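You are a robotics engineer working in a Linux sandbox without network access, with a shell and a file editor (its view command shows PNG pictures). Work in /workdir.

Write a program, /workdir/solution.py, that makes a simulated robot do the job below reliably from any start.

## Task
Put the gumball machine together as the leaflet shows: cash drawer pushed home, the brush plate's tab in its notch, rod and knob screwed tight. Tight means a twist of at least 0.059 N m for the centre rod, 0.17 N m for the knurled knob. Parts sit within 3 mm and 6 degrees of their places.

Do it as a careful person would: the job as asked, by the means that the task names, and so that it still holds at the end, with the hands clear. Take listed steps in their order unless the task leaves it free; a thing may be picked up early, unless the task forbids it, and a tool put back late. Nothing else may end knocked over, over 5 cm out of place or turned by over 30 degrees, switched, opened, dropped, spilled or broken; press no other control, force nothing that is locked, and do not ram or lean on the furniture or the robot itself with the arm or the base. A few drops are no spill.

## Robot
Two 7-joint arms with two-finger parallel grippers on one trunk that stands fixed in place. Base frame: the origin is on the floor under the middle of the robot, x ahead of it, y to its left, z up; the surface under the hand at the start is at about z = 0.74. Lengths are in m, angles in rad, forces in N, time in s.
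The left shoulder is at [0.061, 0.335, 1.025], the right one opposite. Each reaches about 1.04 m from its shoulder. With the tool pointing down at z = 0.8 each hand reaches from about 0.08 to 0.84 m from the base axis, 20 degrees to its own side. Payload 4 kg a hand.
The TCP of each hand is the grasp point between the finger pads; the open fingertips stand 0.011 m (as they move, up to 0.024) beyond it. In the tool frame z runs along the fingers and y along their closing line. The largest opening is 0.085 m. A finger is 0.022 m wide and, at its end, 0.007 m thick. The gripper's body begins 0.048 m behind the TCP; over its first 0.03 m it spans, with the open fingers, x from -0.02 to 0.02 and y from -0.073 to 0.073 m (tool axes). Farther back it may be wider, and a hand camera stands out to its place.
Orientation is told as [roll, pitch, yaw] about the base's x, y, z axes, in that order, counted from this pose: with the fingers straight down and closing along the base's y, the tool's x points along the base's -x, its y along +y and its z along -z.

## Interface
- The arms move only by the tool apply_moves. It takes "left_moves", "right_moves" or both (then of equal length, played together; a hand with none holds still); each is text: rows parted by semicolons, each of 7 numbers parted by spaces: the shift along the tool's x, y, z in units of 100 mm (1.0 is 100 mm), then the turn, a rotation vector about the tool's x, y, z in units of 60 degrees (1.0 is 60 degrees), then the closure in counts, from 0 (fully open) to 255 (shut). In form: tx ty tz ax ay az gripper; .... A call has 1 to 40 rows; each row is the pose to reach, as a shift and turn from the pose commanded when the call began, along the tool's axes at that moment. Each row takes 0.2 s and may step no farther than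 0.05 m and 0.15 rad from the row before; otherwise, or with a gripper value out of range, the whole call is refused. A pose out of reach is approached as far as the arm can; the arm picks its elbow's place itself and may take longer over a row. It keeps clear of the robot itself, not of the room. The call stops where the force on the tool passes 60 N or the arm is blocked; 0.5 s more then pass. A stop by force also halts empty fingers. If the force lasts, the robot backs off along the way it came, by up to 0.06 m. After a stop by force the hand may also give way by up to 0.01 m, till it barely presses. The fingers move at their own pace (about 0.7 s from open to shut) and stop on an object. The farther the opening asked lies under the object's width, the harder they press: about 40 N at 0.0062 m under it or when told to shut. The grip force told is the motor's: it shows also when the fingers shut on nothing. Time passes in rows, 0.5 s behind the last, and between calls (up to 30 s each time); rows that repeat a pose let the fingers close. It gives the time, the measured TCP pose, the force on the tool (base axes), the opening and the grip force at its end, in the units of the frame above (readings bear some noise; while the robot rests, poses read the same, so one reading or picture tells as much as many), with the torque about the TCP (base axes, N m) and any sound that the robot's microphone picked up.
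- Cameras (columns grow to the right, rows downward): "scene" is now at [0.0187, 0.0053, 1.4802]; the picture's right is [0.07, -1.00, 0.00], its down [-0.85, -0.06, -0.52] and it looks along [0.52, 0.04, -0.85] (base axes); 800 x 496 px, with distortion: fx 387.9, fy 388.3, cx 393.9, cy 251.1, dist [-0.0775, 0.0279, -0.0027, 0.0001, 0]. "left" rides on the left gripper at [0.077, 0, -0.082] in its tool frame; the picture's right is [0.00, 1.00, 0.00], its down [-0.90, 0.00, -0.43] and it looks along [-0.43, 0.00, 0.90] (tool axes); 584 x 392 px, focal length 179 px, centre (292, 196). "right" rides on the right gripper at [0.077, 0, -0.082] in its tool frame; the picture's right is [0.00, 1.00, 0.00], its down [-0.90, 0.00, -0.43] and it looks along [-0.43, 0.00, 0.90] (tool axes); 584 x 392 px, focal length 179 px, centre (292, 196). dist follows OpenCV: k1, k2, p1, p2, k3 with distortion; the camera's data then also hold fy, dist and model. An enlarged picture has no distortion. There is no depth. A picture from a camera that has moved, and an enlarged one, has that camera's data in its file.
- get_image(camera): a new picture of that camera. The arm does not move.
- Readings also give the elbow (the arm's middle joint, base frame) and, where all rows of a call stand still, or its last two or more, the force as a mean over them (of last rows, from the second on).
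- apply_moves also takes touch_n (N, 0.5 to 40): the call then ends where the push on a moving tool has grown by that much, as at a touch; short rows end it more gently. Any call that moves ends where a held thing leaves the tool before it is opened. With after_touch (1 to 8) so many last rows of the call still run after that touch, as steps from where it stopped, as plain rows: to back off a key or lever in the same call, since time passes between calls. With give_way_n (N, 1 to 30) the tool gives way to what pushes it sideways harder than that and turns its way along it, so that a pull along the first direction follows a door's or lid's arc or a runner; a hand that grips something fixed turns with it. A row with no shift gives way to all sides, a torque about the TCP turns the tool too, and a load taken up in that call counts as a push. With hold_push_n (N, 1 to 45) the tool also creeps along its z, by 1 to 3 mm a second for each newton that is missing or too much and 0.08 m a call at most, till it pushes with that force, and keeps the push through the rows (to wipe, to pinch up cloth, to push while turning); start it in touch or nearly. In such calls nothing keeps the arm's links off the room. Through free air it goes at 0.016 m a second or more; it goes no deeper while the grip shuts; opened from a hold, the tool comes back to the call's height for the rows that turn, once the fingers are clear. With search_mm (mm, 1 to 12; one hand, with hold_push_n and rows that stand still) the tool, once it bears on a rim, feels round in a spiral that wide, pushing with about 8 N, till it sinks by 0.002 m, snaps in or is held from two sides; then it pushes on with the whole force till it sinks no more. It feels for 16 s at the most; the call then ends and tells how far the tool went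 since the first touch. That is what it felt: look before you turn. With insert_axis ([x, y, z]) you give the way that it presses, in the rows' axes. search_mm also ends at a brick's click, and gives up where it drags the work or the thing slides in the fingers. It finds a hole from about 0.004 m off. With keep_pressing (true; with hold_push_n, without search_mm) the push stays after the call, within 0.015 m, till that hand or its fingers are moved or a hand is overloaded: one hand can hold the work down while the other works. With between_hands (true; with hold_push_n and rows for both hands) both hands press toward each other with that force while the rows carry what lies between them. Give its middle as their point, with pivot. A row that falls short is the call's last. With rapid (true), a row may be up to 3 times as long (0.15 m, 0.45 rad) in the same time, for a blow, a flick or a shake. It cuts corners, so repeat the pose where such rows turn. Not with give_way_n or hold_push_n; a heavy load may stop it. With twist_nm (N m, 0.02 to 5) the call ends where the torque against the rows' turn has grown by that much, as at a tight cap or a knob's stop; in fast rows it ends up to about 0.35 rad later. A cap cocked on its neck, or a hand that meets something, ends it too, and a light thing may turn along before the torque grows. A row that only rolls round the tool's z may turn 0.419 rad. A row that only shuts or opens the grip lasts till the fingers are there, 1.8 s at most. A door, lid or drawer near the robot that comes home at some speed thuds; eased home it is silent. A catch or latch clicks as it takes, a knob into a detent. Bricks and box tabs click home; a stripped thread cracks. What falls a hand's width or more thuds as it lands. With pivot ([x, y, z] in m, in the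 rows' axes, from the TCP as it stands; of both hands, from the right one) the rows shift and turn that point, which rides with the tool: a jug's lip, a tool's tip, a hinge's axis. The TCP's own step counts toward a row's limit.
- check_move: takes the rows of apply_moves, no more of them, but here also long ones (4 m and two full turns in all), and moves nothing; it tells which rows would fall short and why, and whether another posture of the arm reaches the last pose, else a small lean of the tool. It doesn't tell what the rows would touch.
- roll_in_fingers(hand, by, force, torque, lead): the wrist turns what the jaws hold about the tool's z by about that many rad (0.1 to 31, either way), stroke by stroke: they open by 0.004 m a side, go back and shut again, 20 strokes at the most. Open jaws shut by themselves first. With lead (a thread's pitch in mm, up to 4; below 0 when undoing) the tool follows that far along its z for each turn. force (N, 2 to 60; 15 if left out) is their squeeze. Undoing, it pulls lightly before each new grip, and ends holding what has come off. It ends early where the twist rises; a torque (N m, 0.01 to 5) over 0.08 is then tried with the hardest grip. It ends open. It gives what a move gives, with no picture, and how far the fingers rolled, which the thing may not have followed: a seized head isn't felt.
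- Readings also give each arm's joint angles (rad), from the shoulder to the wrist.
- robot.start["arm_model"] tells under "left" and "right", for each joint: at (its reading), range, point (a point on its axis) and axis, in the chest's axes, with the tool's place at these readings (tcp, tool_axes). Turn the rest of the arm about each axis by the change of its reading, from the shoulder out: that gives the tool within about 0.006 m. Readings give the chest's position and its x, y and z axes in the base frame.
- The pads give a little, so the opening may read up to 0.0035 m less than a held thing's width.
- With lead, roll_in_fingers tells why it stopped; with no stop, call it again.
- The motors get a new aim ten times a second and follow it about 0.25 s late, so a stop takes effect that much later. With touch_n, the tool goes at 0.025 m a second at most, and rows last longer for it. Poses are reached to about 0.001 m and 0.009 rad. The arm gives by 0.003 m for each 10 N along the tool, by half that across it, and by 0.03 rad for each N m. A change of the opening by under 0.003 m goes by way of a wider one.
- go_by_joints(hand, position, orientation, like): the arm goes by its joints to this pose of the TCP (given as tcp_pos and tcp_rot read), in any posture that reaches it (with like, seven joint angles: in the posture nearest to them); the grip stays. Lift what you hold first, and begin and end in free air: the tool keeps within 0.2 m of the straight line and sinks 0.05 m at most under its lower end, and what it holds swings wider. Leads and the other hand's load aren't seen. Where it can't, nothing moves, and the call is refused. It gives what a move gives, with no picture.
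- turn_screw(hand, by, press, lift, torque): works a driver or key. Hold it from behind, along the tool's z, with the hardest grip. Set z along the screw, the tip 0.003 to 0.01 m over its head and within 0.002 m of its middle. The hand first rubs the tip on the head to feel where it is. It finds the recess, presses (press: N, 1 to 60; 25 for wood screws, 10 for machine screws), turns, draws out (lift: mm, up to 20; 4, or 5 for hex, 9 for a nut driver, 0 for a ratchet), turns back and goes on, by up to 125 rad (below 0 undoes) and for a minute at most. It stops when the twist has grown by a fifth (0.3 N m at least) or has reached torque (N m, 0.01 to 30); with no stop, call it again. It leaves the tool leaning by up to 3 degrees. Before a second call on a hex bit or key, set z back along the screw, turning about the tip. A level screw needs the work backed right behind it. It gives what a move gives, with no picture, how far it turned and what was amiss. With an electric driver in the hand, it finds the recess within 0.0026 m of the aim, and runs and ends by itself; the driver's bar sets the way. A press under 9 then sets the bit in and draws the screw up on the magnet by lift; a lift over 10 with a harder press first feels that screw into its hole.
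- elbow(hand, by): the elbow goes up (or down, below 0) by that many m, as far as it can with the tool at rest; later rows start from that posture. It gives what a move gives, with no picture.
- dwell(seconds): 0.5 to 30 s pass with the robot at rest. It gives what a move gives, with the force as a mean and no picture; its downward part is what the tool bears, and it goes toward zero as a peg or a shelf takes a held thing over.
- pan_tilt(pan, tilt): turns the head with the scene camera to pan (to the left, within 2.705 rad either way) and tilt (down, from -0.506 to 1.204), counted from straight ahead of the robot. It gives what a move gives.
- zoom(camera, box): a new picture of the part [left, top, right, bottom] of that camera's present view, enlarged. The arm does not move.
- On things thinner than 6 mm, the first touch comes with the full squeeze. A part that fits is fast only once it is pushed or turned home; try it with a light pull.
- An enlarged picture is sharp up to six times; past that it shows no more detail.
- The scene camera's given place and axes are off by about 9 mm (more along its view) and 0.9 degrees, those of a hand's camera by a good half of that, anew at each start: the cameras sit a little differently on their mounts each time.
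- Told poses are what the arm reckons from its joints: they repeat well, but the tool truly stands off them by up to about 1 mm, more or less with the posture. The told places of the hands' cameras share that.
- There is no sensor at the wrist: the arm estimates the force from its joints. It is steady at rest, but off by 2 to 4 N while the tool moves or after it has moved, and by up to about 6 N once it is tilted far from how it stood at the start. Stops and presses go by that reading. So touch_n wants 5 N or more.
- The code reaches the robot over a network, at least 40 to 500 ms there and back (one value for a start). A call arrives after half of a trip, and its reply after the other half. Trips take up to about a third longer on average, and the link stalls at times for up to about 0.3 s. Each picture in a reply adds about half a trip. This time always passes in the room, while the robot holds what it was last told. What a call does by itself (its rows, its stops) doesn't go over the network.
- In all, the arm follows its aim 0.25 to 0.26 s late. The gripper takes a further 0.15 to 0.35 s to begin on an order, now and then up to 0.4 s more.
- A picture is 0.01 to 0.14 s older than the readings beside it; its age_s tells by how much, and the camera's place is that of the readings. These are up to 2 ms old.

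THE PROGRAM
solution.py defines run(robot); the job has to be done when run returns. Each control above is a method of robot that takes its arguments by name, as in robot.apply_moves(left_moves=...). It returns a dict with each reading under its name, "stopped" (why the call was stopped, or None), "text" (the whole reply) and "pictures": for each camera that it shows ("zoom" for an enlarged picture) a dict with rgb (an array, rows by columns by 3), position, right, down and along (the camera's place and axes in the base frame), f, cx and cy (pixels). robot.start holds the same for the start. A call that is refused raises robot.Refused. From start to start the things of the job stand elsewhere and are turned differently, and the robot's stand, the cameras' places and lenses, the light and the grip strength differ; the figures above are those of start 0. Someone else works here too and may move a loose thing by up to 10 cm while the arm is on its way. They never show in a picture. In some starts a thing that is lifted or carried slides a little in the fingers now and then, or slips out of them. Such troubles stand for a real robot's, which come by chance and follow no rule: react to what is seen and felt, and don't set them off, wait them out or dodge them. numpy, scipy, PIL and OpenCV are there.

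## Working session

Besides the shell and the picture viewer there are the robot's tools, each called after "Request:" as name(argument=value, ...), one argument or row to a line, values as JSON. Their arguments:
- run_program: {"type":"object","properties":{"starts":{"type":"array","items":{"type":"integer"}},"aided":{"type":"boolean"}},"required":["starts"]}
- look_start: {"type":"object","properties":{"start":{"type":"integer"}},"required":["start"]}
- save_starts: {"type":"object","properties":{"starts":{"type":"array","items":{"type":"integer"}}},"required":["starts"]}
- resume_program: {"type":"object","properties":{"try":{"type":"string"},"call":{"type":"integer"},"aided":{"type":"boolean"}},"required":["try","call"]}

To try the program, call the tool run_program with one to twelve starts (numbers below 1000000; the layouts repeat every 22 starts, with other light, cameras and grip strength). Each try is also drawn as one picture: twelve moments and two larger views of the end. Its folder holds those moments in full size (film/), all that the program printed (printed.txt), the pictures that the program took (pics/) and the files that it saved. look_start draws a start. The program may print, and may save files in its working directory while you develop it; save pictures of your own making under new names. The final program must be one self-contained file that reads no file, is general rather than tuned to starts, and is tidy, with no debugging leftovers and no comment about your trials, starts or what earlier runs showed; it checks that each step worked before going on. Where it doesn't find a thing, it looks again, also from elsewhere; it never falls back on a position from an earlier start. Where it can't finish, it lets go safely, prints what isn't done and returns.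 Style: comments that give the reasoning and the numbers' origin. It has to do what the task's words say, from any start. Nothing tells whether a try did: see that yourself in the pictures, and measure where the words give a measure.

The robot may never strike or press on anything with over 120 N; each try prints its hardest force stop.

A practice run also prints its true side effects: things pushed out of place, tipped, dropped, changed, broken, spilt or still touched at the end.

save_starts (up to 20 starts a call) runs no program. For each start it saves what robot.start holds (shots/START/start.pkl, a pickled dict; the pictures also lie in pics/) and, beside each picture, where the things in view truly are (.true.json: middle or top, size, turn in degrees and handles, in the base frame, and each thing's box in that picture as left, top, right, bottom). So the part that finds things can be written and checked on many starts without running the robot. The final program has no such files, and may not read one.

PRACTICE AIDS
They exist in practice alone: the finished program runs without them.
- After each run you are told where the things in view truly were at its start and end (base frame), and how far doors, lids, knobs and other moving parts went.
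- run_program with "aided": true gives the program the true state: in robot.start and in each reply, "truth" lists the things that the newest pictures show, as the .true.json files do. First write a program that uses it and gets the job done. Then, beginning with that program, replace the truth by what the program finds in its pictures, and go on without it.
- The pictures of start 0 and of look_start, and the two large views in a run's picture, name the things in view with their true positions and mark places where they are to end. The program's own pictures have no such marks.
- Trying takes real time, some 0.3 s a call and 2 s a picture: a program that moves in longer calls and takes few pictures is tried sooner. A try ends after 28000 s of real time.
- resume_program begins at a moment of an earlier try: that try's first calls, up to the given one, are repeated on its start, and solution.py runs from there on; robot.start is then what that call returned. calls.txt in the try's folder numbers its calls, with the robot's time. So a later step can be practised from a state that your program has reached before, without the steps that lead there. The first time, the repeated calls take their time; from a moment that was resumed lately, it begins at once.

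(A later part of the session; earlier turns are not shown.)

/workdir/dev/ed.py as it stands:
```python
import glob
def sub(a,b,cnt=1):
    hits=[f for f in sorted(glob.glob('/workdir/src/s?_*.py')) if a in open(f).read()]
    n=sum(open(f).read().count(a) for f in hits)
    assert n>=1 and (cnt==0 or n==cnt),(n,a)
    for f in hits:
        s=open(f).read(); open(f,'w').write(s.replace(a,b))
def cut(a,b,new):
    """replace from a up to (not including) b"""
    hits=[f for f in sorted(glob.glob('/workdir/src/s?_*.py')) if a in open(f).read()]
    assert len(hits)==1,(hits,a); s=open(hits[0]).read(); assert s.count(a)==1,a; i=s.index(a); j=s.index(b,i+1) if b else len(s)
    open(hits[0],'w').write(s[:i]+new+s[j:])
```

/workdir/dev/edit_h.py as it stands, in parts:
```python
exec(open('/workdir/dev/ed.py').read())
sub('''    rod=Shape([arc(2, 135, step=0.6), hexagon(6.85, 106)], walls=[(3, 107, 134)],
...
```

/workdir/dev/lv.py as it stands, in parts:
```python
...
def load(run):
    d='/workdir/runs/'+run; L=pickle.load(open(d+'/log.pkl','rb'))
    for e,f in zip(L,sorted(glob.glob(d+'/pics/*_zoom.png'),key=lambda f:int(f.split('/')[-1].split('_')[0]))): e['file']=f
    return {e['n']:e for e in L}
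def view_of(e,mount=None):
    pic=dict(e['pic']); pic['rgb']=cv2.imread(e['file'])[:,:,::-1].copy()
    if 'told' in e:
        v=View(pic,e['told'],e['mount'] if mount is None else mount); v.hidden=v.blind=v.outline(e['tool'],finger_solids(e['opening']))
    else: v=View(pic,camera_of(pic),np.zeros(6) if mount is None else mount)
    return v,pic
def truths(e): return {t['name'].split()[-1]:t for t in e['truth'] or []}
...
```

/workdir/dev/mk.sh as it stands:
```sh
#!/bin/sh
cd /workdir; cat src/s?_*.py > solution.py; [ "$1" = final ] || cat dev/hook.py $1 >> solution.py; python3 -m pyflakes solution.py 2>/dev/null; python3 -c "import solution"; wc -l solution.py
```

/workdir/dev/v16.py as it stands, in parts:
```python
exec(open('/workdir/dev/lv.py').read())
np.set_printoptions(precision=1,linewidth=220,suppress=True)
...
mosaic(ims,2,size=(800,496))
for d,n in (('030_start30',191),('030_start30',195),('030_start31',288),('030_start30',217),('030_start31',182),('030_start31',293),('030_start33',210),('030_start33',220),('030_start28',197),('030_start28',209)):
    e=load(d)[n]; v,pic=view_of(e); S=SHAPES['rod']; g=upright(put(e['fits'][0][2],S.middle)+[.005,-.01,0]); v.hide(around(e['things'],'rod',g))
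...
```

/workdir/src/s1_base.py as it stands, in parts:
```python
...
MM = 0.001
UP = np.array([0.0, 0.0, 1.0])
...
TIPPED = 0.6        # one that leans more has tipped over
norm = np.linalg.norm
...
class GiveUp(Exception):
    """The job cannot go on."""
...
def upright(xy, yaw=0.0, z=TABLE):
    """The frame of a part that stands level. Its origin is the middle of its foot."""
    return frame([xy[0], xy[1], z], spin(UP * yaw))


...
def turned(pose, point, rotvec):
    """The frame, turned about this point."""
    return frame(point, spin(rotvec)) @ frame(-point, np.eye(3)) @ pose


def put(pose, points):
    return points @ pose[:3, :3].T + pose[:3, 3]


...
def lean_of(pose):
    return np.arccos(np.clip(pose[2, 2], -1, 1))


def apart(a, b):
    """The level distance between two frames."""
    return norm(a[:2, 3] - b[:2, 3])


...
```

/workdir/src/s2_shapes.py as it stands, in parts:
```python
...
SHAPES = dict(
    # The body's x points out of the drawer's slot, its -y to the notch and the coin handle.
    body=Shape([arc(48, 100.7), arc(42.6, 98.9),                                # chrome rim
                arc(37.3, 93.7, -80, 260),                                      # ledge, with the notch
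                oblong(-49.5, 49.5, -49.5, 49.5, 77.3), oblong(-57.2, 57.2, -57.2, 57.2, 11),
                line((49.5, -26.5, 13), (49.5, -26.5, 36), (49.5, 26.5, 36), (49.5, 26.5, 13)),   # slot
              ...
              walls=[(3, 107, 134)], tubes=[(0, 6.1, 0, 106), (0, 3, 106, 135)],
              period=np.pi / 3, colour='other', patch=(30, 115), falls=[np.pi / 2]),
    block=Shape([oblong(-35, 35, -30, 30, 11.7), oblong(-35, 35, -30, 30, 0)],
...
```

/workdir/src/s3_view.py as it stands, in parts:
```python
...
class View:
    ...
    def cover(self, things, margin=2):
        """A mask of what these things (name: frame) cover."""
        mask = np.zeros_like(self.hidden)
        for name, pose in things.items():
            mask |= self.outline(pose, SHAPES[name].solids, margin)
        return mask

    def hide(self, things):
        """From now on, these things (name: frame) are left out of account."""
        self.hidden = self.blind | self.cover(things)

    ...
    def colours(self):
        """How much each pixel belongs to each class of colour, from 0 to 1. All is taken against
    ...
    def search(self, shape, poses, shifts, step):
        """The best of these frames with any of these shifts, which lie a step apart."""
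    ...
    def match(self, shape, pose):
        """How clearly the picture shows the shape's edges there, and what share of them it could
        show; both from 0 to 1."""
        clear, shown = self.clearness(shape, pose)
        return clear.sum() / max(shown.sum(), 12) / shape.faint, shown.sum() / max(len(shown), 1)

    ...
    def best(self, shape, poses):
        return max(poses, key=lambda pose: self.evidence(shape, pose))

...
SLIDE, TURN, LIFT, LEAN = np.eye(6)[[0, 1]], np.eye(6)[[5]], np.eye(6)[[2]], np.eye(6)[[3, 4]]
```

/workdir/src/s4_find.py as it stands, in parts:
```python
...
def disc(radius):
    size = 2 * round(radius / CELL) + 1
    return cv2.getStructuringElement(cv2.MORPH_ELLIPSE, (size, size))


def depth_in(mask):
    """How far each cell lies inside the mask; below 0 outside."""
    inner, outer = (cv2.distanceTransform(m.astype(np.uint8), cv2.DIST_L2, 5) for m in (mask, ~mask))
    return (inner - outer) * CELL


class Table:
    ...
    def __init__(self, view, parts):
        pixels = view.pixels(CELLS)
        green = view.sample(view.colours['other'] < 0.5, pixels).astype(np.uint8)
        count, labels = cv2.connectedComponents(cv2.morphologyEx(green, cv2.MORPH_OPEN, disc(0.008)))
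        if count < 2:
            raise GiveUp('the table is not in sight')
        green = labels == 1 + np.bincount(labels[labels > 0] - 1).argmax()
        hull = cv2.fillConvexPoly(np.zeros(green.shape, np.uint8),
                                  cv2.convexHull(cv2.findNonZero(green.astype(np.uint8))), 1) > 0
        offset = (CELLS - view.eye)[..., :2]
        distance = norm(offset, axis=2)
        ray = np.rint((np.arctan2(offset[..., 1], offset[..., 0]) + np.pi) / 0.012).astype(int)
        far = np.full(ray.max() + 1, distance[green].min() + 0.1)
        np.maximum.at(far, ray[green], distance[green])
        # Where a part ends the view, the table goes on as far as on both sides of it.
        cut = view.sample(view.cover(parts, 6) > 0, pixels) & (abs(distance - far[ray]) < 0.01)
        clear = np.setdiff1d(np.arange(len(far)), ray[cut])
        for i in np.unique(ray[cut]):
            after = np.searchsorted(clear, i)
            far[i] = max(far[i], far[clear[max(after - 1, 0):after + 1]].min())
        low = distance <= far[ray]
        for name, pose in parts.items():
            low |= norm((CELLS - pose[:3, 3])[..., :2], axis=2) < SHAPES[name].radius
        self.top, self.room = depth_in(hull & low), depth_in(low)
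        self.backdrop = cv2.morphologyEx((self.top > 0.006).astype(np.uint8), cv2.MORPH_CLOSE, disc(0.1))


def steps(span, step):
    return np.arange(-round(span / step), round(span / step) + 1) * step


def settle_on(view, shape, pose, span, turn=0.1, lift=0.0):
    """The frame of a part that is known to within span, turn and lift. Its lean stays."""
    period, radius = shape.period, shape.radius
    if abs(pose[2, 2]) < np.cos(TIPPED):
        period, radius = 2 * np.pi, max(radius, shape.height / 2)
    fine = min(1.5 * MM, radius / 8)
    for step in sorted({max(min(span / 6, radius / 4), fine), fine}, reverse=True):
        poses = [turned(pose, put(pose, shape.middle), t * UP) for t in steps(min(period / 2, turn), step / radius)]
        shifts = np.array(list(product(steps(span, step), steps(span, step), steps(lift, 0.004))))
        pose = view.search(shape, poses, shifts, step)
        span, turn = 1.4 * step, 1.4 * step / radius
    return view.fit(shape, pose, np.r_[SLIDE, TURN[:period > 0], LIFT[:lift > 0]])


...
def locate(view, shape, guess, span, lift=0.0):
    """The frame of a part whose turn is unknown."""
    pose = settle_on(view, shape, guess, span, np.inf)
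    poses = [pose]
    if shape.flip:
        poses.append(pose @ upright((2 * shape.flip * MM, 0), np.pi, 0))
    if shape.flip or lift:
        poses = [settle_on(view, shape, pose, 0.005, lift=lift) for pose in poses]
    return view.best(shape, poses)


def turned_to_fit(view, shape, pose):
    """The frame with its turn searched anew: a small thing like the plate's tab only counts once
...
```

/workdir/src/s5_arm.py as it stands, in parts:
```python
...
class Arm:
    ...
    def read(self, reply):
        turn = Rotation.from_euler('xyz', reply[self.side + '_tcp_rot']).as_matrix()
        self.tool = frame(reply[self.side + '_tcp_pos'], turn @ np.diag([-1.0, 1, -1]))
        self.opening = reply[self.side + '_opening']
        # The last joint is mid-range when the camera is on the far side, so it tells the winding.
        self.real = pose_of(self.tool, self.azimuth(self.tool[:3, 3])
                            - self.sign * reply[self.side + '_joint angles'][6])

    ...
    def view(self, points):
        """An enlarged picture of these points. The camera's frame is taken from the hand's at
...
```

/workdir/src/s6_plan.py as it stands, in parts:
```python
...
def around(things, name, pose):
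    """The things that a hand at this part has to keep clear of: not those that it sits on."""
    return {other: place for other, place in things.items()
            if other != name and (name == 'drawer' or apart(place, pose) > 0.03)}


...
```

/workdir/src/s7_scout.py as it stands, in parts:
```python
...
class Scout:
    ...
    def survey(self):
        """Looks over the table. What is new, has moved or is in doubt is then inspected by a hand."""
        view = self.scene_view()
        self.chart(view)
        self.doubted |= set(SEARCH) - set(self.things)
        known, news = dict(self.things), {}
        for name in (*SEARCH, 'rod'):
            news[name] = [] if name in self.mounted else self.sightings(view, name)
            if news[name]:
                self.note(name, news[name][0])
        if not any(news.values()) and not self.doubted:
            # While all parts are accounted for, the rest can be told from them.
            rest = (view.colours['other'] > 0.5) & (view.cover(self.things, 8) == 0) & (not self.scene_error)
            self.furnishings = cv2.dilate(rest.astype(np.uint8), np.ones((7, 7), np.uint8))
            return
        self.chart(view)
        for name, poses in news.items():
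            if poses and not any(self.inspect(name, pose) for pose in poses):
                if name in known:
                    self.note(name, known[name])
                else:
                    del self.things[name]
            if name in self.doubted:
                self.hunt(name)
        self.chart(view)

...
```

View /workdir/pics/m1.png

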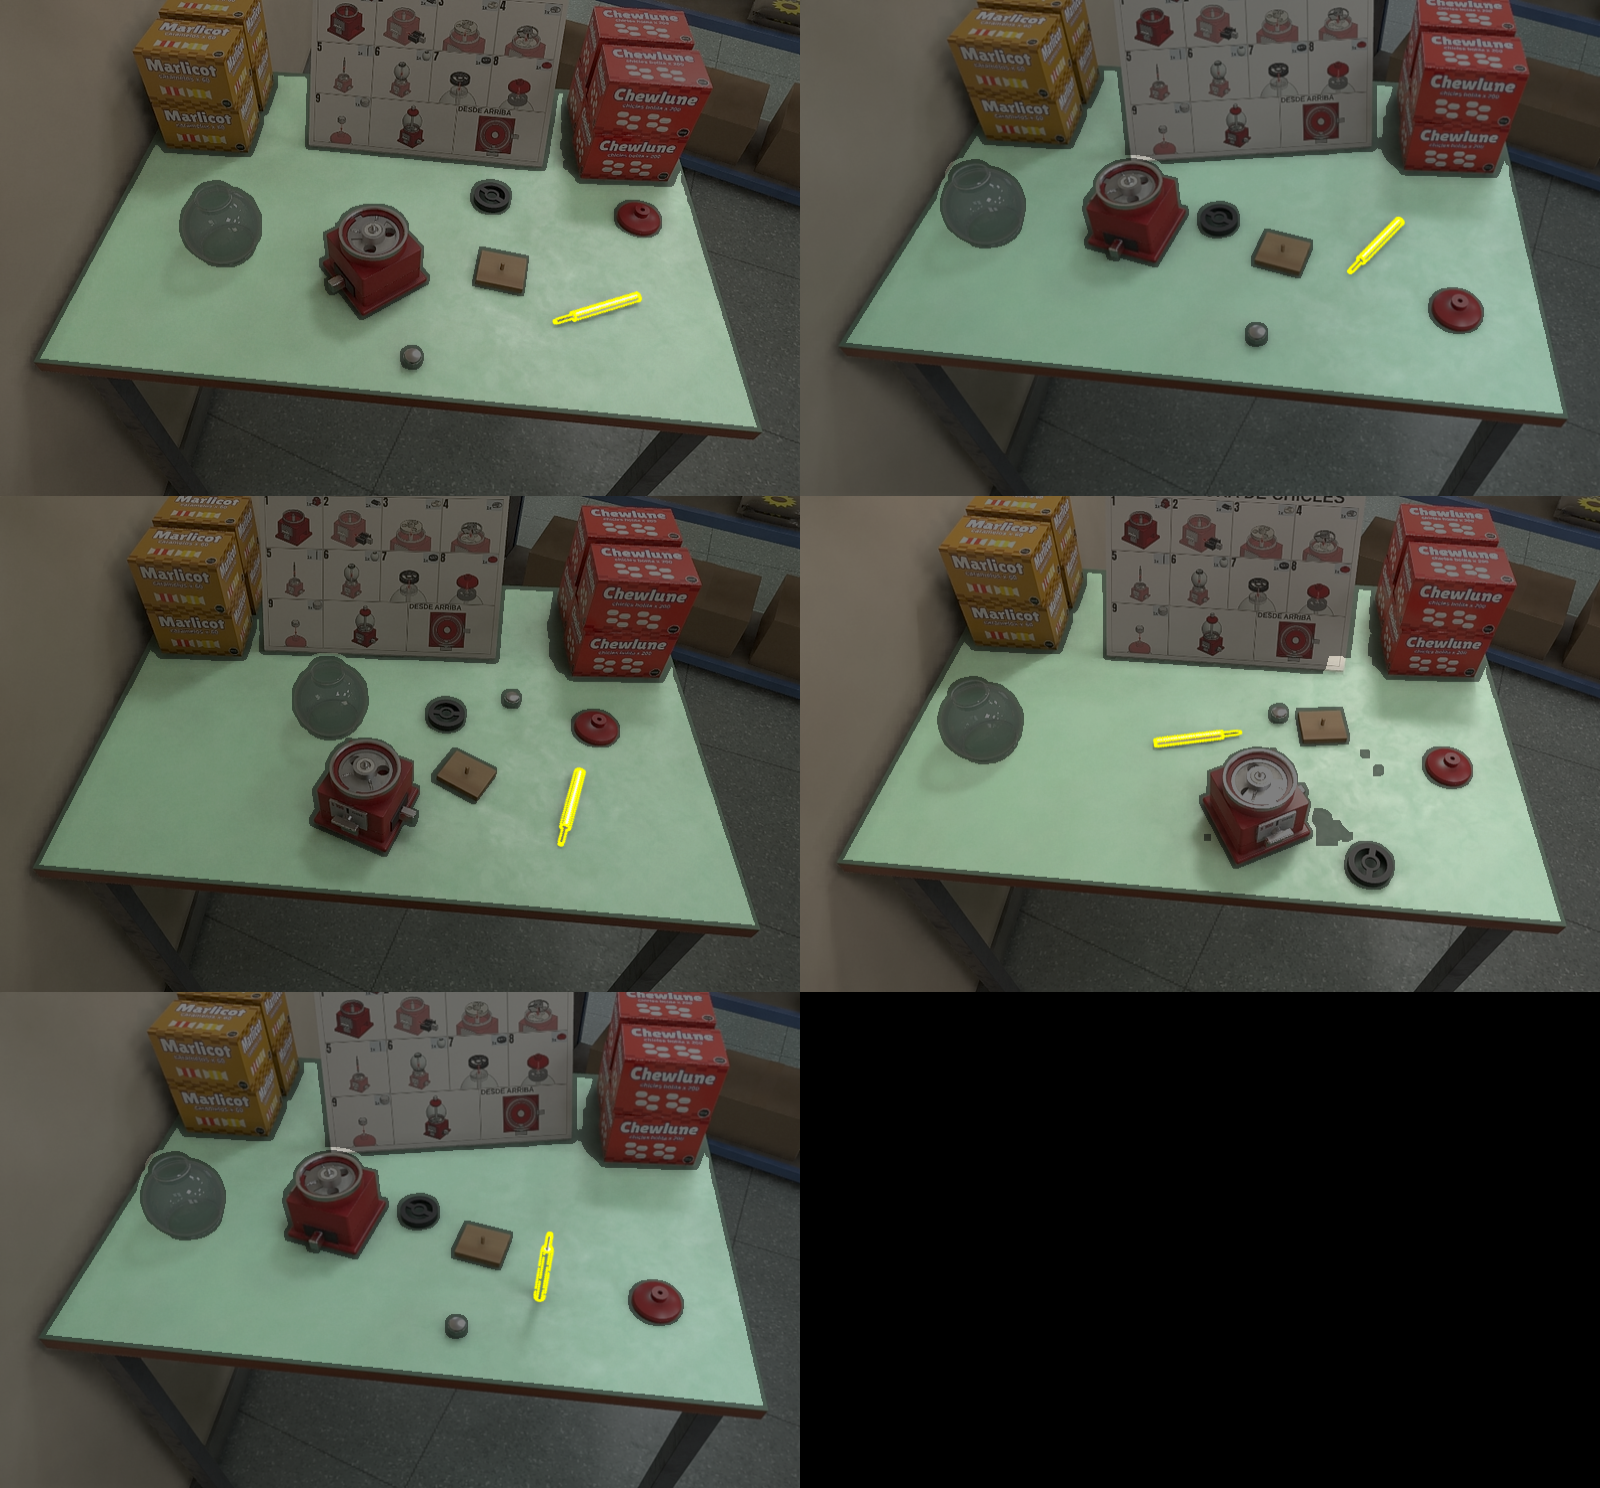

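```bash
cd /workdir; cat > /tmp/e.py <<'EOF'
exec(open('/workdir/dev/ed.py').read())
sub("""    poses = [pose]
    if shape.flip:
        poses.append(pose @ upright((2 * shape.flip * MM, 0), np.pi, 0))
    if shape.flip or lift:
        poses""","""    poses = [pose]
    if shape.flip:
        poses.append(pose @ upright((2 * shape.flip * MM, 0), np.pi, 0))
    if lying(pose):     # a coarse search tells neither where its ends are nor which is which
        shifts = steps(shape.height / 4, MM)[:, None] * pose[:3, 2] * [1, 1, 0]
        poses = [view.search(shape, [turned(pose, put(pose, shape.middle), turn * UP)], shifts, MM)
                 for turn in (0, np.pi)]
    if len(poses) > 1 or lift:
        poses""")
sub("    if abs(pose[2, 2]) < np.cos(TIPPED):\n","    if lying(pose):\n")
sub("""def apart(a, b):""","""def lying(pose):
    return TIPPED < lean_of(pose) < np.pi - TIPPED


def apart(a, b):""")
sub("falls=[np.pi / 2]),","falls=[np.pi / 2], faint=0.8),")
sub("""            rest = (view.colours['other'] > 0.5) & (view.cover(self.things, 8) == 0) & (not self.scene_error)
            self.furnishings = cv2.dilate(rest.astype(np.uint8), np.ones((7, 7), np.uint8))
""","""            if not self.scene_error:
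                rest = largest((view.colours['other'] > 0.5) & (view.cover(self.things, 8) == 0))
                self.furnishings = cv2.dilate(rest.astype(np.uint8), np.ones((7, 7), np.uint8))
""")
sub("""        count, labels = cv2.connectedComponents(cv2.morphologyEx(green, cv2.MORPH_OPEN, disc(0.008)))
        if count < 2:
            raise GiveUp('the table is not in sight')
        green = labels == 1 + np.bincount(labels[labels > 0] - 1).argmax()
""","""        green = largest(cv2.morphologyEx(green, cv2.MORPH_OPEN, disc(0.008)))
        if not green.any():
            raise GiveUp('the table is not in sight')
""")
sub("""def depth_in(mask):""","""def largest(mask):
    \"\"\"The largest connected piece of a mask.\"\"\"
    labels = cv2.connectedComponents(mask.astype(np.uint8))[1]
    return labels == 1 + np.bincount(labels[labels > 0] - 1, minlength=1).argmax()


def depth_in(mask):""")
EOF
python3 /tmp/e.py; python3 dev/v16.py | grep -v "^   0.[012]"; cat > dev/v17.py <<'EOF'
exec(open('/workdir/dev/lv.py').read())
np.set_printoptions(precision=1,linewidth=220,suppress=True)
rng=np.random.default_rng(0)
for d,n in (('030_start30',191),('030_start30',195),('030_start31',288)):
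    e=load(d)[n]; v,pic=view_of(e); S=SHAPES['rod']; t=truths(e)['rod']; out=[]
    for i in range(8):
        g=upright(np.array(t['centre'])+rng.uniform(-.025,.025,3)); v.hide(around(e['things'],'rod',g))
        P=v.best(S,[locate(v,S,g@r,.03) for r in S.rests]); out.append('%.2f %.1f %.0f'%(v.match(S,P)[0],norm(put(P,S.middle)-t['centre'])*1000,np.degrees(np.arctan2(P[1,2],P[0,2]))))
    print(d,n,' | '.join(out))
EOF
python3 dev/v17.py; sed -n '/fallen rod mid \[692/,/DOUBT/p' runs/030_start30/printed.txt | cut -c1-200
```

```text
28 191 rod true [ 548. -237.  746.] 1.8s
   0.84 [ 547.5 -236.9  746.1] lean 90
   0.84 [ 547.5 -236.9  746.1] lean 90
30 185 rod true [693. -92. 746.] 1.6s
   0.73 [692.7 -91.4 746.1] lean 90
   0.73 [692.7 -91.4 746.1] lean 90
   0.59 [892.9 285.6 746.1] lean 90
   0.39 [729.  283.8 807.5] lean 0
31 175 rod true [ 548. -209.  746.] 0.7s
   0.53 [ 547.5 -209.4  746.1] lean 90
   0.42 [ 494.2 -190.7  807.5] lean 0
33 199 rod true [646.  73. 746.] 1.8s
   0.91 [645.7  72.8 746.1] lean 90
   0.91 [645.7  72.8 746.1] lean 90
   0.41 [ 845.8 -206.7  746.1] lean 90
30 208 rod true [579. -40. 807.] 1.2s
   0.67 [578.9 -40.  807.5] lean 0
   0.67 [889.8 283.7 746.1] lean 90
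   0.47 [629.1 -45.4 746.1] lean 90
   0.36 [722.9 282.3 807.5] lean 0
030_start30 191 m 0.57/1.00 bare 1.00 [693.4 -90.7 746.1] lean 90 dir 145.5 true [693. -92. 746.] -124.0
030_start30 195 m 0.93/1.00 bare 1.00 [693.6 -91.5 746.1] lean 90 dir 145.8 true [693. -92. 746.] -124.0
030_start31 288 m 0.55/1.00 bare 1.00 [ 547.8 -209.2  746.1] lean 90 dir 162.5 true [ 548. -209.  746.] 72.0
030_start30 217 m 0.52/1.00 bare 0.00 [951.1 458.4 746.1] lean 90 dir 0.0 true [579. -40. 807.] 118.0
030_start31 182 m 0.51/1.00 bare 0.12 [ 892.6 -242.8  746.1] lean 90 dir -176.8 true [ 548. -209.  746.] 72.0
030_start31 293 m 0.53/1.00 bare 0.14 [ 893.6 -242.4  746.1] lean 90 dir 2.9 true [ 548. -209.  746.] 72.0
030_start33 210 m 0.48/1.00 bare 0.46 [822.8 146.2 746.1] lean 90 dir -89.7 true [646.  73. 746.] 15.0
030_start33 220 m 0.47/1.00 bare 0.49 [824.4 -88.6 746.1] lean 90 dir 90.2 true [646.  73. 746.] 15.0
030_start28 197 m 0.52/1.00 bare 0.02 [836.8 433.3 746.1] lean 90 dir -88.0 true [ 548. -237.  746.] -156.0
030_start28 209 m 0.46/1.00 bare 0.00 [857.9 170.8 746.1] lean 90 dir -91.0 true [ 548. -237.  746.] -156.0
030_start30 191 0.57 1.4 145 | 0.56 1.4 145 | 0.58 0.6 146 | 0.56 1.4 145 | 0.56 1.4 145 | 0.57 1.4 145 | 0.56 1.4 145 | 0.57 1.3 145
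030_start30 195 0.93 0.8 146 | 0.93 0.8 146 | 0.93 0.8 146 | 0.93 0.8 146 | 0.93 0.8 146 | 0.93 0.8 146 | 0.93 0.8 146 | 0.93 0.8 146
030_start31 288 0.55 0.3 162 | 0.55 0.3 162 | 0.55 0.3 162 | 0.54 0.3 163 | 0.55 0.3 162 | 0.55 0.3 162 | 0.55 0.3 162 | 0.55 0.3 162
[191 399s]   fallen rod mid [692.1 -92.9 745.3] lean 92.8 true [693. -92. 746.] 90
[191 399s] ASIDE rod
[191 399s] GRASP rod left h -0.60 t 0.50 cost 1.97
[195 407s]   grasp rod m 0.62/1.00 lean 90.3 err [ 54.9 -39.8   8.9] y-7.9 tt90
[198 414s]   opening 12.0
[202 428s]   look_in_hand rod m 0.29/1.00 lean 0.1 err [1.1 1.7 0.4] y-14.9 tt0
[202 428s]   look_in_hand rod m 0.51/1.00 lean 0.1 err [1.  0.8 0.4] y-3.0 tt0
[202 428s]   held: grip point at [-6.7 -0.5 21.3] lean 0.1
[204 433s]   lowered short -0.0 off [0.3 0.4] F [-2.8  5.6  4.5]
[206 436s] DOUBT rod dropped from [580. -40. 740.]
```

```bash
cd /workdir; sh dev/mk.sh dev/x5.py; cat > dev/sum.sh <<'EOF'
#!/bin/sh
# summary of runs: dev/sum.sh 031
cd /workdir; for d in runs/$1_start*; do echo "== $d"; grep -E "Trying|Giving|put together|MOVED|HUNT|ASIDE|SLIDE|PUT|!|  fallen|Trace|Error|MISHAP|END" $d/printed.txt | grep -v "MOVED drawer\|MOVED rod \[ 0.  0. -3" | cut -c1-${2:-150}; done
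EOF
chmod +x dev/sum.sh
```

```text
2264 solution.py
```

Request:
run_program(
  starts=[28,30,31,33],
  aided=true,
)

```text
start 28: the program ran to its end; ended at 1119 s after 369 calls; force stops 0; side effects: none; picture: runs/031_start28/film.png
truly, at the start (base frame, m): gumball machine body middle [0.587, 0.094, 0.797], turned 130.0 degrees; cash drawer middle [0.495, -0.078, 0.752], turned -94.0 degrees; dispensing wheel middle [0.43, 0.186, 0.753], turned -152.0 degrees; brush plate middle [0.478, 0.374, 0.747], turned 45.0 degrees; machine globe middle [0.615, 0.326, 0.796], turned 77.0 degrees; top ring middle [0.758, -0.088, 0.746], turned 52.0 degrees; machine lid middle [0.736, -0.326, 0.753], turned -155.0 degrees; centre rod middle [0.603, -0.101, 0.819], turned -98.0 degrees; knurled knob middle [0.44, 0.021, 0.749], turned -173.0 degrees; peg block middle [0.603, -0.101, 0.753], turned -98.0 degrees
truly, at the end (base frame, m): gumball machine body middle [0.587, 0.094, 0.797], turned 130.0 degrees; cash drawer middle [0.567, 0.108, 0.764], turned 130.0 degrees; dispensing wheel middle [0.582, 0.09, 0.831], turned -155.0 degrees; brush plate middle [0.585, 0.092, 0.836], turned 130.0 degrees; machine globe middle [0.619, 0.288, 0.797], turned 132.0 degrees; top ring middle [0.758, -0.088, 0.746], turned 52.0 degrees; machine lid middle [0.736, -0.326, 0.753], turned -155.0 degrees; centre rod middle [0.582, 0.09, 0.912], turned 128.0 degrees; knurled knob middle [0.44, 0.021, 0.749], turned -173.0 degrees; gumball refill carton middle [0.88, -0.315, 0.89], turned -91.0 degrees; toffee carton middle [0.88, 0.425, 0.89], turned -93.0 degrees
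 627s]   opening 11.6
[246 687s]   rolled (13.998, False) z 206.9
[247 748s]   MOVED rod [ 0.  0. -3.] yaw -82.0 tilt 0
[247 748s]   rolled (13.998, False) z 205.4
[248 800s]   rolled (9.093, True) z 203.7
[249 812s]   rolled (0.0, True) z 203.9
[253 819s]   sits_right rod m 1.10/1.00 lean 0.0 err [ 0.4 -0.   0. ] y0.2 tt0
[255 823s] GRASP globe left h -0.02 t 0.00 cost 0.00
[259 831s]   grasp globe m 0.85/1.00 lean 0.0 err [-0.3  0.   0. ] tt0
[262 839s]   opening 50.8
[267 850s] FORCED MISHAP globe
Trying again: forced.
[267 850s] DOUBT globe dropped from [661.2 367.9 780.1]
[274 868s]   measure_fallen globe m 0.29/1.00 lean 0.0 err [ 9.6  3.4 23. ] tt91
[274 868s]   fallen globe None true [619. 288. 797.] 91
[274 868s]   inspected globe False 
[274 868s]   inspected globe False 
[277 877s]   measure_fallen globe m 0.21/0.77 lean 123.8 err [ 148.7 -452.6  107.5] tt91
[277 877s]   fallen globe None true [619. 288. 797.] 91
[277 877s]   inspected globe False 
[277 877s] HUNT globe
[280 886s]   measure_fallen globe m 0.15/1.00 lean 0.0 err [-11.2  13.9  23. ] tt91
[280 886s]   fallen globe None true [619. 288. 797.] 91
[280 886s]   inspected globe False 
[289 904s]   measure_fallen globe m 0.04/0.37 lean 123.8 err [-114.  -245.6  107.5] tt91
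[289 904s]   fallen globe None true [619. 288. 797.] 91
[289 904s]   inspected globe False 
Trying again: the globe is not to be found.
[317 978s] DOUBT globe 
[322 996s]   measure_fallen globe m 0.27/1.00 lean 123.8 err [ 14.6 -34.2 107.5] tt91
[322 996s]   fallen globe None true [619. 288. 797.] 91
[322 996s]   inspected globe False 
[322 996s]   inspected globe False 
[325 1005s]   measure_fallen globe m 0.25/0.77 lean 123.8 err [ 148.2 -453.5  107.5] tt91
[325 1005s]   fallen globe None true [619. 288. 797.] 91
[325 1005s]   inspected globe False 
[325 1005s] HUNT globe
[328 1014s]   measure_fallen globe m 0.12/1.00 lean 0.0 err [-9.5 15.9 23. ] tt91
[328 1014s]   fallen globe None true [619. 288. 797.] 91
[328 1014s]   inspected globe False 
[337 1034s]   measure_fallen globe m 0.17/0.70 lean 123.8 err [ -56.5 -167.4  107.5] tt91
[337 1034s]   fallen globe None true [619. 288. 797.] 91
[337 1034s]   inspected globe False 
[340 1041s]   measure_fallen globe m 0.02/0.47 lean 123.8 err [  54.3 -116.1  107.5] tt91
[340 1041s]   fallen globe None true [619. 288. 797.] 91
[340 1041s]   inspected globe False 
Giving up: the globe is nowhere on the table. Not done: globe, ring, lid, knob.
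[369 1118s] END real 938s cpu 97s

start 30: the program ran to its end; ended at 1219 s after 470 calls; force stops 0; side effects: none; picture: runs/031_start30/film.png
truly, at the start (base frame, m): gumball machine body middle [0.693, 0.282, 0.797], turned 167.0 degrees; cash drawer middle [0.647, -0.041, 0.752], turned 2.0 degrees; dispensing wheel middle [0.538, 0.194, 0.753], turned -18.0 degrees; brush plate middle [0.549, 0.39, 0.747], turned 161.0 degrees; machine globe middle [0.672, 0.505, 0.796], turned -2.0 degrees; top ring middle [0.72, 0.152, 0.746], turned 66.0 degrees; machine lid middle [0.585, -0.202, 0.753], turned 85.0 degrees; centre rod middle [0.661, 0.047, 0.819], turned -103.0 degrees; knurled knob middle [0.51, 0.07, 0.749], turned -94.0 degrees; peg block middle [0.661, 0.047, 0.753], turned -103.0 degrees
truly, at the end (base frame, m): gumball machine body middle [0.693, 0.282, 0.797], turned 167.0 degrees; cash drawer middle [0.668, 0.283, 0.764], turned 167.0 degrees; dispensing wheel middle [0.691, 0.277, 0.831], turned -7.0 degrees; brush plate middle [0.692, 0.279, 0.836], turned 167.0 degrees; machine globe middle [0.577, 0.454, 0.796], turned 130.0 degrees; top ring middle [0.72, 0.152, 0.746], turned 66.0 degrees; machine lid middle [0.585, -0.202, 0.753], turned 85.0 degrees; centre rod middle [0.692, 0.277, 0.912], turned 143.0 degrees; knurled knob middle [0.51, 0.07, 0.749], turned -94.0 degrees; gumball refill carton middle [0.93, -0.215, 0.89], turned -91.0 degrees
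5s]   fallen globe None true [577. 454. 796.] 91
[338 925s]   inspected globe False 
[338 925s]   inspected globe False 
[338 925s] HUNT globe
[338 925s]   inspected globe False 
[353 951s]   measure_fallen globe m 0.35/0.46 lean 123.8 err [  84.2 -201.2   98.5] tt91
[353 951s]   fallen globe None true [577. 454. 796.] 91
[353 951s]   inspected globe False 
[362 978s]   measure_fallen globe m 0.26/0.94 lean 0.0 err [ 127.6 -297.4   14. ] tt91
[362 978s]   fallen globe None true [577. 454. 796.] 91
[362 978s]   inspected globe False 
[368 990s]   measure_fallen globe m 0.23/1.00 lean 123.8 err [ 296.4 -152.8   98.5] tt91
[368 990s]   fallen globe None true [577. 454. 796.] 91
[368 990s]   inspected globe False 
[368 990s]   inspected globe False 
[387 1032s]   measure_fallen globe m 0.12/1.00 lean 123.8 err [ 245.6 -660.3   98.5] tt91
[387 1032s]   fallen globe None true [577. 454. 796.] 91
[387 1032s]   inspected globe False 
[393 1043s]   measure_fallen globe m 0.28/1.00 lean 123.8 err [ 387.8 -622.7   98.5] tt91
[393 1043s]   fallen globe None true [577. 454. 796.] 91
[393 1043s]   inspected globe False 
Trying again: the globe is not to be found.
[401 1066s] DOUBT globe 
[406 1078s]   measure_fallen globe m 0.32/1.00 lean 0.0 err [ 8.8  4.5 14. ] tt91
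[406 1078s]   fallen globe None true [577. 454. 796.] 91
[406 1078s]   inspected globe False 
[406 1078s]   inspected globe False 
[406 1078s] HUNT globe
[406 1078s]   inspected globe False 
[421 1104s]   measure_fallen globe m 0.33/0.43 lean 123.8 err [  86.3 -200.1   98.5] tt91
[421 1104s]   fallen globe None true [577. 454. 796.] 91
[421 1104s]   inspected globe False 
[430 1129s]   measure_fallen globe m 0.23/0.76 lean 123.8 err [  99.6 -228.3   98.5] tt91
[430 1129s]   fallen globe None true [577. 454. 796.] 91
[430 1129s]   inspected globe False 
[433 1133s]   measure_fallen globe m 0.25/0.94 lean 0.0 err [ 127.1 -297.6   14. ] tt91
[433 1133s]   fallen globe None true [577. 454. 796.] 91
[433 1133s]   inspected globe False 
[449 1166s]   measure_fallen globe m 0.41/1.00 lean 123.8 err [ 382.  -626.5   98.5] tt91
[449 1166s]   fallen globe None true [577. 454. 796.] 91
[449 1166s]   inspected globe False 
[458 1184s]   measure_fallen globe m 0.11/1.00 lean 123.8 err [ 245.3 -661.6   98.5] tt91
[458 1184s]   fallen globe None true [577. 454. 796.] 91
[458 1184s]   inspected globe False 
Giving up: the globe is nowhere on the table. Not done: globe, ring, lid, knob.
[470 1218s] END real 1069s cpu 128s

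start 31: the program ran to its end; ended at 472 s after 227 calls; force stops 0; side effects: gm rod is still touched; picture: runs/031_start31/film.png
truly, at the start (base frame, m): gumball machine body middle [0.518, 0.087, 0.797], turned -110.0 degrees; cash drawer middle [0.565, -0.241, 0.752], turned 133.0 degrees; dispensing wheel middle [0.531, 0.247, 0.753], turned 89.0 degrees; brush plate middle [0.465, 0.35, 0.747], turned 92.0 degrees; machine globe middle [0.692, 0.16, 0.796], turned 96.0 degrees; top ring middle [0.711, -0.026, 0.746], turned 88.0 degrees; machine lid middle [0.704, -0.266, 0.753], turned 155.0 degrees; centre rod middle [0.59, -0.058, 0.819], turned -120.0 degrees; knurled knob middle [0.753, -0.134, 0.749], turned -145.0 degrees; peg block middle [0.59, -0.058, 0.753], turned -120.0 degrees
truly, at the end (base frame, m): gumball machine body middle [0.518, 0.087, 0.797], turned -110.0 degrees; cash drawer middle [0.514, 0.063, 0.764], turned -110.0 degrees; dispensing wheel middle [0.524, 0.085, 0.831], turned 71.0 degrees; brush plate middle [0.521, 0.086, 0.836], turned -110.0 degrees; machine globe middle [0.692, 0.16, 0.796], turned 96.0 degrees; top ring middle [0.711, -0.026, 0.746], turned 88.0 degrees; machine lid middle [0.704, -0.266, 0.753], turned 155.0 degrees; centre rod middle [0.506, -0.323, 0.823], turned -15.0 degrees; knurled knob middle [0.753, -0.134, 0.749], turned -145.0 degrees; peg block middle [0.589, -0.057, 0.753], turned -120.0 degrees; gumball refill carton middle [0.88, -0.315, 0.89], turned -91.0 degrees; gumball refill carton middle [0.88, -0.315, 0.79], turned -87.0 degrees; toffee carton middle [0.88, 0.425, 0.89], turned -93.0 degrees
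155 321s] GRASP plate left h 1.60 t 0.00 cost 0.93
[159 329s]   grasp plate m 0.88/1.00 lean 0.0 err [-1.4  0.4  0. ] y-0.0 tt0
[162 335s]   opening 31.1
[167 347s]   look_in_hand plate m 0.56/0.64 lean 0.2 err [ 0.3  0.3 -0. ] y0.4 tt0
[167 347s]   look_in_hand plate m 0.55/0.65 lean 0.2 err [ 0.4  0.3 -0. ] y0.2 tt0
[167 347s]   held: grip point at [ 0.1 -0.1 18.5] lean 0.2
[169 348s]   sight body m 0.65/0.76 lean 0.0 err [-0.4  0.5  0. ] y-0.4 tt0
[171 353s]   lowered short -0.4 off [0.  0.1] F [-0.7 -0.9  0.4]
[173 360s]   lowered short 0.4 off [0.8 0. ] F [-0.1 -1.2  0.8]
[177 364s]   sits_right plate m 0.61/1.00 lean 0.0 err [0.3 0.4 0. ] y-0.3 tt0
[179 369s] GRASP rod right h 0.52 t 0.00 cost 0.00
[183 376s]   grasp rod m 0.90/1.00 lean 0.0 err [ 0.6 -0.9  0. ] y0.7 tt0
[186 382s]   opening 12.1
[191 392s] FORCED MISHAP rod
Trying again: forced.
[191 392s] DOUBT rod dropped from [ 611.5 -240.6  747.5]
[195 403s] HUNT block
[198 410s]   measure block m 0.97/1.00 lean 0.0 err [-0.3  1.   0. ] y0.2 tt0
[201 414s]   measure_fallen rod m 0.55/1.00 lean 90.0 err [ 62.7 -23.8   9.1] y-29.8 tt90
[201 414s]   fallen rod mid [ 539.6 -241.9  746.1] lean 90.0 true [ 540. -242.  746.] 90
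[201 414s] ASIDE rod
[201 414s] GRASP rod right h -0.36 t 0.45 cost 1.75
[206 430s]   grasp rod m 0.84/1.00 lean 90.0 err [ 63.3 -24.5   9.1] y-29.7 tt90
[209 436s]   opening 13.7
Trying again: the right arm was stopped: it fell short.
Trying again: the right arm was stopped: it fell short.
[212 448s] PUT BACK rod
Trying again: the right arm was stopped: it fell short.
Trying again: the right arm was stopped: it fell short.
[214 451s] PUT BACK rod
Trying again: the right arm was stopped: it fell short.
Trying again: the right arm was stopped: it fell short.
[216 454s] PUT BACK rod
Trying again: the right arm was stopped: it fell short.
Trying again: the right arm was stopped: it fell short.
[218 458s] PUT BACK rod
Trying again: the right arm was stopped: it fell short.
Trying again: the right arm was stopped: it fell short.
[220 461s] PUT BACK rod
Trying again: the right arm was stopped: it fell short.
Trying again: the right arm was stopped: it fell short.
[222 464s] PUT BACK rod
Trying again: the right arm was stopped: it fell short.
Trying again: the right arm was stopped: it fell short.
Giving up: too many steps have failed. Not done: rod, globe, ring, lid, knob.
[224 467s] PUT BACK rod
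[226 470s] PUT BACK rod
The hands could not be cleared.
[227 472s] END real 402s cpu 36s

start 33: the program ran to its end; ended at 1448 s after 514 calls; force stops 0; side effects: none; picture: runs/031_start33/film.png
truly, at the start (base frame, m): gumball machine body middle [0.542, -0.026, 0.797], turned -60.0 degrees; cash drawer middle [0.452, -0.32, 0.752], turned -49.0 degrees; dispensing wheel middle [0.738, 0.061, 0.753], turned 34.0 degrees; brush plate middle [0.588, 0.174, 0.747], turned 143.0 degrees; machine globe middle [0.612, 0.398, 0.796], turned 68.0 degrees; top ring middle [0.446, -0.18, 0.746], turned 168.0 degrees; machine lid middle [0.626, -0.314, 0.753], turned -159.0 degrees; centre rod middle [0.688, -0.123, 0.819], turned -82.0 degrees; knurled knob middle [0.705, -0.053, 0.749], turned -176.0 degrees; peg block middle [0.688, -0.123, 0.753], turned -82.0 degrees; gumball refill carton middle [0.88, -0.315, 0.89], turned -91.0 degrees
truly, at the end (base frame, m): gumball machine body middle [0.502, -0.027, 0.797], turned -60.0 degrees; cash drawer middle [0.519, -0.045, 0.764], turned -60.0 degrees; dispensing wheel middle [0.507, -0.024, 0.831], turned 51.0 degrees; brush plate middle [0.505, -0.025, 0.836], turned -61.0 degrees; machine globe middle [0.592, 0.344, 0.796], turned 118.0 degrees; top ring middle [0.488, -0.216, 0.746], turned 168.0 degrees; machine lid middle [0.626, -0.314, 0.753], turned -159.0 degrees; centre rod middle [0.507, -0.024, 0.912], turned -6.0 degrees; knurled knob middle [0.705, -0.053, 0.749], turned -176.0 degrees; gumball refill carton middle [0.88, -0.315, 0.89], turned -91.0 degrees; toffee carton middle [0.88, 0.425, 0.89], turned -93.0 degrees
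93.1] lean 123.8 true [592. 344. 796.] 91
[430 1214s] ASIDE globe
[430 1214s] GRASP globe right h 0.52 t 1.04 cost 2.46
[435 1230s]   grasp globe m 0.29/1.00 lean 123.8 err [ 38.1  26.6 105.5] tt91
Trying again: the globe is no longer where it was.
[435 1230s] DOUBT globe 
[440 1248s]   measure_fallen globe m 0.46/1.00 lean 123.8 err [ 40.9  22.8 105.5] tt91
[440 1248s]   fallen globe mid [592.3 343.3 793.1] lean 123.8 true [592. 344. 796.] 91
[440 1248s] ASIDE globe
[440 1248s] GRASP globe right h 0.53 t 1.04 cost 2.46
[445 1263s]   grasp globe m 0.30/1.00 lean 123.8 err [ 38.2  26.9 105.5] tt91
Trying again: the globe is no longer where it was.
[445 1263s] DOUBT globe 
[450 1282s]   measure_fallen globe m 0.40/1.00 lean 123.8 err [ 41.5  23.3 105.5] tt91
[450 1282s]   fallen globe None true [592. 344. 796.] 91
[450 1282s]   inspected globe False 
[450 1282s]   inspected globe False 
[450 1282s] HUNT globe
[450 1282s]   inspected globe False 
[468 1315s]   measure_fallen globe m 0.21/1.00 lean 123.8 err [ 243.1 -129.6  105.5] tt91
[468 1315s]   fallen globe None true [592. 344. 796.] 91
[468 1315s]   inspected globe False 
[474 1328s]   measure_fallen globe m 0.09/1.00 lean 123.8 err [ 191.5 -234.2  105.5] tt91
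[474 1328s]   fallen globe None true [592. 344. 796.] 91
[474 1328s]   inspected globe False 
[480 1339s]   measure_fallen globe m 0.36/0.24 lean 123.8 err [-135.7 -346.8  105.5] tt91
[480 1339s]   fallen globe None true [592. 344. 796.] 91
[480 1339s]   inspected globe False 
Trying again: the globe is not to be found.
[493 1374s] DOUBT globe 
[498 1390s]   measure_fallen globe m 0.43/1.00 lean 123.8 err [ 41.3  22.3 105.5] tt91
[498 1390s]   fallen globe mid [592.1 343.6 793.1] lean 123.8 true [592. 344. 796.] 91
[498 1390s] ASIDE globe
[498 1390s] GRASP globe right h 0.50 t 1.04 cost 2.46
[503 1407s]   grasp globe m 0.30/1.00 lean 123.8 err [ 39.5  26.4 105.5] tt91
Trying again: the globe is no longer where it was.
[503 1407s] DOUBT globe 
[508 1425s]   measure_fallen globe m 0.42/1.00 lean 123.8 err [ 41.   22.3 105.5] tt91
[508 1425s]   fallen globe mid [591.7 343.9 793.1] lean 123.8 true [592. 344. 796.] 91
[508 1425s] ASIDE globe
[508 1425s] GRASP globe right h 0.50 t 1.04 cost 2.47
[513 1440s]   grasp globe m 0.32/1.00 lean 123.8 err [ 41.7  21.3 105.5] tt91
Trying again: the globe is no longer where it was.
[513 1440s] DOUBT globe 
Giving up: too many steps have failed. Not done: globe, ring, lid, knob.
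[514 1448s] END real 1237s cpu 187s
```

```bash
cd /workdir; dev/sum.sh 031
```

```text
== runs/031_start28
[78 208s] ASIDE wheel
[187 476s] FORCED MISHAP rod
Trying again: forced.
[191 486s] HUNT block
[197 500s]   fallen rod mid [ 566.4 -237.7  746.1] lean 90.0 true [ 567. -238.  746.] 90
[197 500s] ASIDE rod
[218 566s]   fallen rod mid [ 600.2 -301.1  807.5] lean 0.0 true [ 600. -302.  807.] 0
[267 850s] FORCED MISHAP globe
Trying again: forced.
[274 868s]   fallen globe None true [619. 288. 797.] 91
[277 877s]   fallen globe None true [619. 288. 797.] 91
[277 877s] HUNT globe
[280 886s]   fallen globe None true [619. 288. 797.] 91
[289 904s]   fallen globe None true [619. 288. 797.] 91
Trying again: the globe is not to be found.
[322 996s]   fallen globe None true [619. 288. 797.] 91
[325 1005s]   fallen globe None true [619. 288. 797.] 91
[325 1005s] HUNT globe
[328 1014s]   fallen globe None true [619. 288. 797.] 91
[337 1034s]   fallen globe None true [619. 288. 797.] 91
[340 1041s]   fallen globe None true [619. 288. 797.] 91
Giving up: the globe is nowhere on the table. Not done: globe, ring, lid, knob.
[369 1118s] END real 938s cpu 97s
== runs/031_start30
[74 172s] ASIDE drawer
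[181 384s] FORCED MISHAP rod
Trying again: forced.
[185 392s] HUNT block
[191 404s]   fallen rod mid [690.2 -96.1 746.1] lean 90.0 true [690. -97. 746.] 90
[191 404s] ASIDE rod
[212 461s]   fallen rod mid [578.3 -40.6 807.5] lean 0.0 true [578. -41. 807.] 0
[229 500s]   ! apply_moves stopped in row 2 (left hand): it sank and bears again, or is held from two sides; the commanded pose is now the measured on
[251 728s] FORCED MISHAP globe
Trying again: forced.
[258 745s]   fallen globe None true [577. 454. 796.] 91
[258 745s] HUNT globe
[261 749s]   fallen globe None true [577. 454. 796.] 91
[276 774s]   fallen globe None true [577. 454. 796.] 91
[285 799s]   fallen globe None true [577. 454. 796.] 91
[291 811s]   fallen globe None true [577. 454. 796.] 91
[304 843s]   fallen globe None true [577. 454. 796.] 91
[313 859s]   fallen globe None true [577. 454. 796.] 91
Trying again: the globe is not to be found.
[329 902s]   fallen globe mid [578.  455.6 793.1] lean 123.8 true [577. 454. 796.] 91
[329 902s] ASIDE globe
Trying again: the globe is no longer where it was.
[338 925s]   fallen globe None true [577. 454. 796.] 91
[338 925s] HUNT globe
[353 951s]   fallen globe None true [577. 454. 796.] 91
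[362 978s]   fallen globe None true [577. 454. 796.] 91
[368 990s]   fallen globe None true [577. 454. 796.] 91
[387 1032s]   fallen globe None true [577. 454. 796.] 91
[393 1043s]   fallen globe None true [577. 454. 796.] 91
Trying again: the globe is not to be found.
[406 1078s]   fallen globe None true [577. 454. 796.] 91
[406 1078s] HUNT globe
[421 1104s]   fallen globe None true [577. 454. 796.] 91
[430 1129s]   fallen globe None true [577. 454. 796.] 91
[433 1133s]   fallen globe None true [577. 454. 796.] 91
[449 1166s]   fallen globe None true [577. 454. 796.] 91
[458 1184s]   fallen globe None true [577. 454. 796.] 91
Giving up: the globe is nowhere on the table. Not done: globe, ring, lid, knob.
[470 1218s] END real 1069s cpu 128s
== runs/031_start31
[191 392s] FORCED MISHAP rod
Trying again: forced.
[195 403s] HUNT block
[201 414s]   fallen rod mid [ 539.6 -241.9  746.1] lean 90.0 true [ 540. -242.  746.] 90
[201 414s] ASIDE rod
Trying again: the right arm was stopped: it fell short.
Trying again: the right arm was stopped: it fell short.
[212 448s] PUT BACK rod
Trying again: the right arm was stopped: it fell short.
Trying again: the right arm was stopped: it fell short.
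[214 451s] PUT BACK rod
Trying again: the right arm was stopped: it fell short.
Trying again: the right arm was stopped: it fell short.
[216 454s] PUT BACK rod
Trying again: the right arm was stopped: it fell short.
Trying again: the right arm was stopped: it fell short.
[218 458s] PUT BACK rod
Trying again: the right arm was stopped: it fell short.
Trying again: the right arm was stopped: it fell short.
[220 461s] PUT BACK rod
Trying again: the right arm was stopped: it fell short.
Trying again: the right arm was stopped: it fell short.
[222 464s] PUT BACK rod
Trying again: the right arm was stopped: it fell short.
Trying again: the right arm was stopped: it fell short.
Giving up: too many steps have failed. Not done: rod, globe, ring, lid, knob.
[224 467s] PUT BACK rod
[226 470s] PUT BACK rod
[227 472s] END real 402s cpu 36s
== runs/031_start33
[57 147s]   MOVED ring [ 34. -29.   0.] yaw 0.0 tilt 0
[58 149s]   MOVED ring [ 8. -7.  0.] yaw 0.0 tilt 0
Trying again: the ring is no longer where it was.
[61 155s] HUNT ring
[87 223s] SLIDE [-40.   0.]
[198 464s] FORCED MISHAP rod
Trying again: forced.
[202 473s] HUNT block
[208 486s]   fallen rod mid [651.8  73.9 746.1] lean 90.0 true [652.  74. 746.] 90
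[208 486s] ASIDE rod
[229 544s]   fallen rod None true [638. 141. 807.] 0
[233 558s]   fallen rod None true [638. 141. 807.] 0
[236 564s]   fallen rod None true [638. 141. 807.] 0
[236 564s] HUNT rod
[239 570s]   fallen rod mid [637.2 140.9 807.5] lean 0.0 true [638. 141. 807.] 0
[278 825s] FORCED MISHAP globe
Trying again: forced.
[285 842s]   fallen globe None true [592. 344. 796.] 91
[285 842s] HUNT globe
[288 845s]   fallen globe None true [592. 344. 796.] 91
[306 878s]   fallen globe None true [592. 344. 796.] 91
Trying again: the globe is not to be found.
[330 941s]   fallen globe mid [591.9 344.2 793.1] lean 123.8 true [592. 344. 796.] 91
[330 941s] ASIDE globe
Trying again: the globe is no longer where it was.
[340 977s]   fallen globe None true [592. 344. 796.] 91
[340 977s] HUNT globe
[349 993s]   fallen globe mid [592.8 343.9 793.1] lean 123.8 true [592. 344. 796.] 91
[349 993s] ASIDE globe
Trying again: the globe is no longer where it was.
[358 1017s]   fallen globe None true [592. 344. 796.] 91
[358 1017s] HUNT globe
[379 1058s]   fallen globe None true [592. 344. 796.] 91
Trying again: the globe is not to be found.
[400 1113s]   fallen globe mid [593.1 344.  793.1] lean 123.8 true [592. 344. 796.] 91
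[400 1113s] ASIDE globe
Trying again: the globe is no longer where it was.
[410 1146s]   fallen globe mid [592.1 343.4 793.1] lean 123.8 true [592. 344. 796.] 91
[410 1146s] ASIDE globe
Trying again: the globe is no longer where it was.
[420 1180s]   fallen globe mid [594.1 344.9 793.1] lean 123.8 true [592. 344. 796.] 91
[420 1180s] ASIDE globe
Trying again: the globe is no longer where it was.
[430 1214s]   fallen globe mid [592.4 343.3 793.1] lean 123.8 true [592. 344. 796.] 91
[430 1214s] ASIDE globe
Trying again: the globe is no longer where it was.
[440 1248s]   fallen globe mid [592.3 343.3 793.1] lean 123.8 true [592. 344. 796.] 91
[440 1248s] ASIDE globe
Trying again: the globe is no longer where it was.
[450 1282s]   fallen globe None true [592. 344. 796.] 91
[450 1282s] HUNT globe
[468 1315s]   fallen globe None true [592. 344. 796.] 91
[474 1328s]   fallen globe None true [592. 344. 796.] 91
[480 1339s]   fallen globe None true [592. 344. 796.] 91
Trying again: the globe is not to be found.
[498 1390s]   fallen globe mid [592.1 343.6 793.1] lean 123.8 true [592. 344. 796.] 91
[498 1390s] ASIDE globe
Trying again: the globe is no longer where it was.
[508 1425s]   fallen globe mid [591.7 343.9 793.1] lean 123.8 true [592. 344. 796.] 91
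[508 1425s] ASIDE globe
Trying again: the globe is no longer where it was.
Giving up: too many steps have failed. Not done: globe, ring, lid, knob.
[514 1448s] END real 1237s cpu 187s
```

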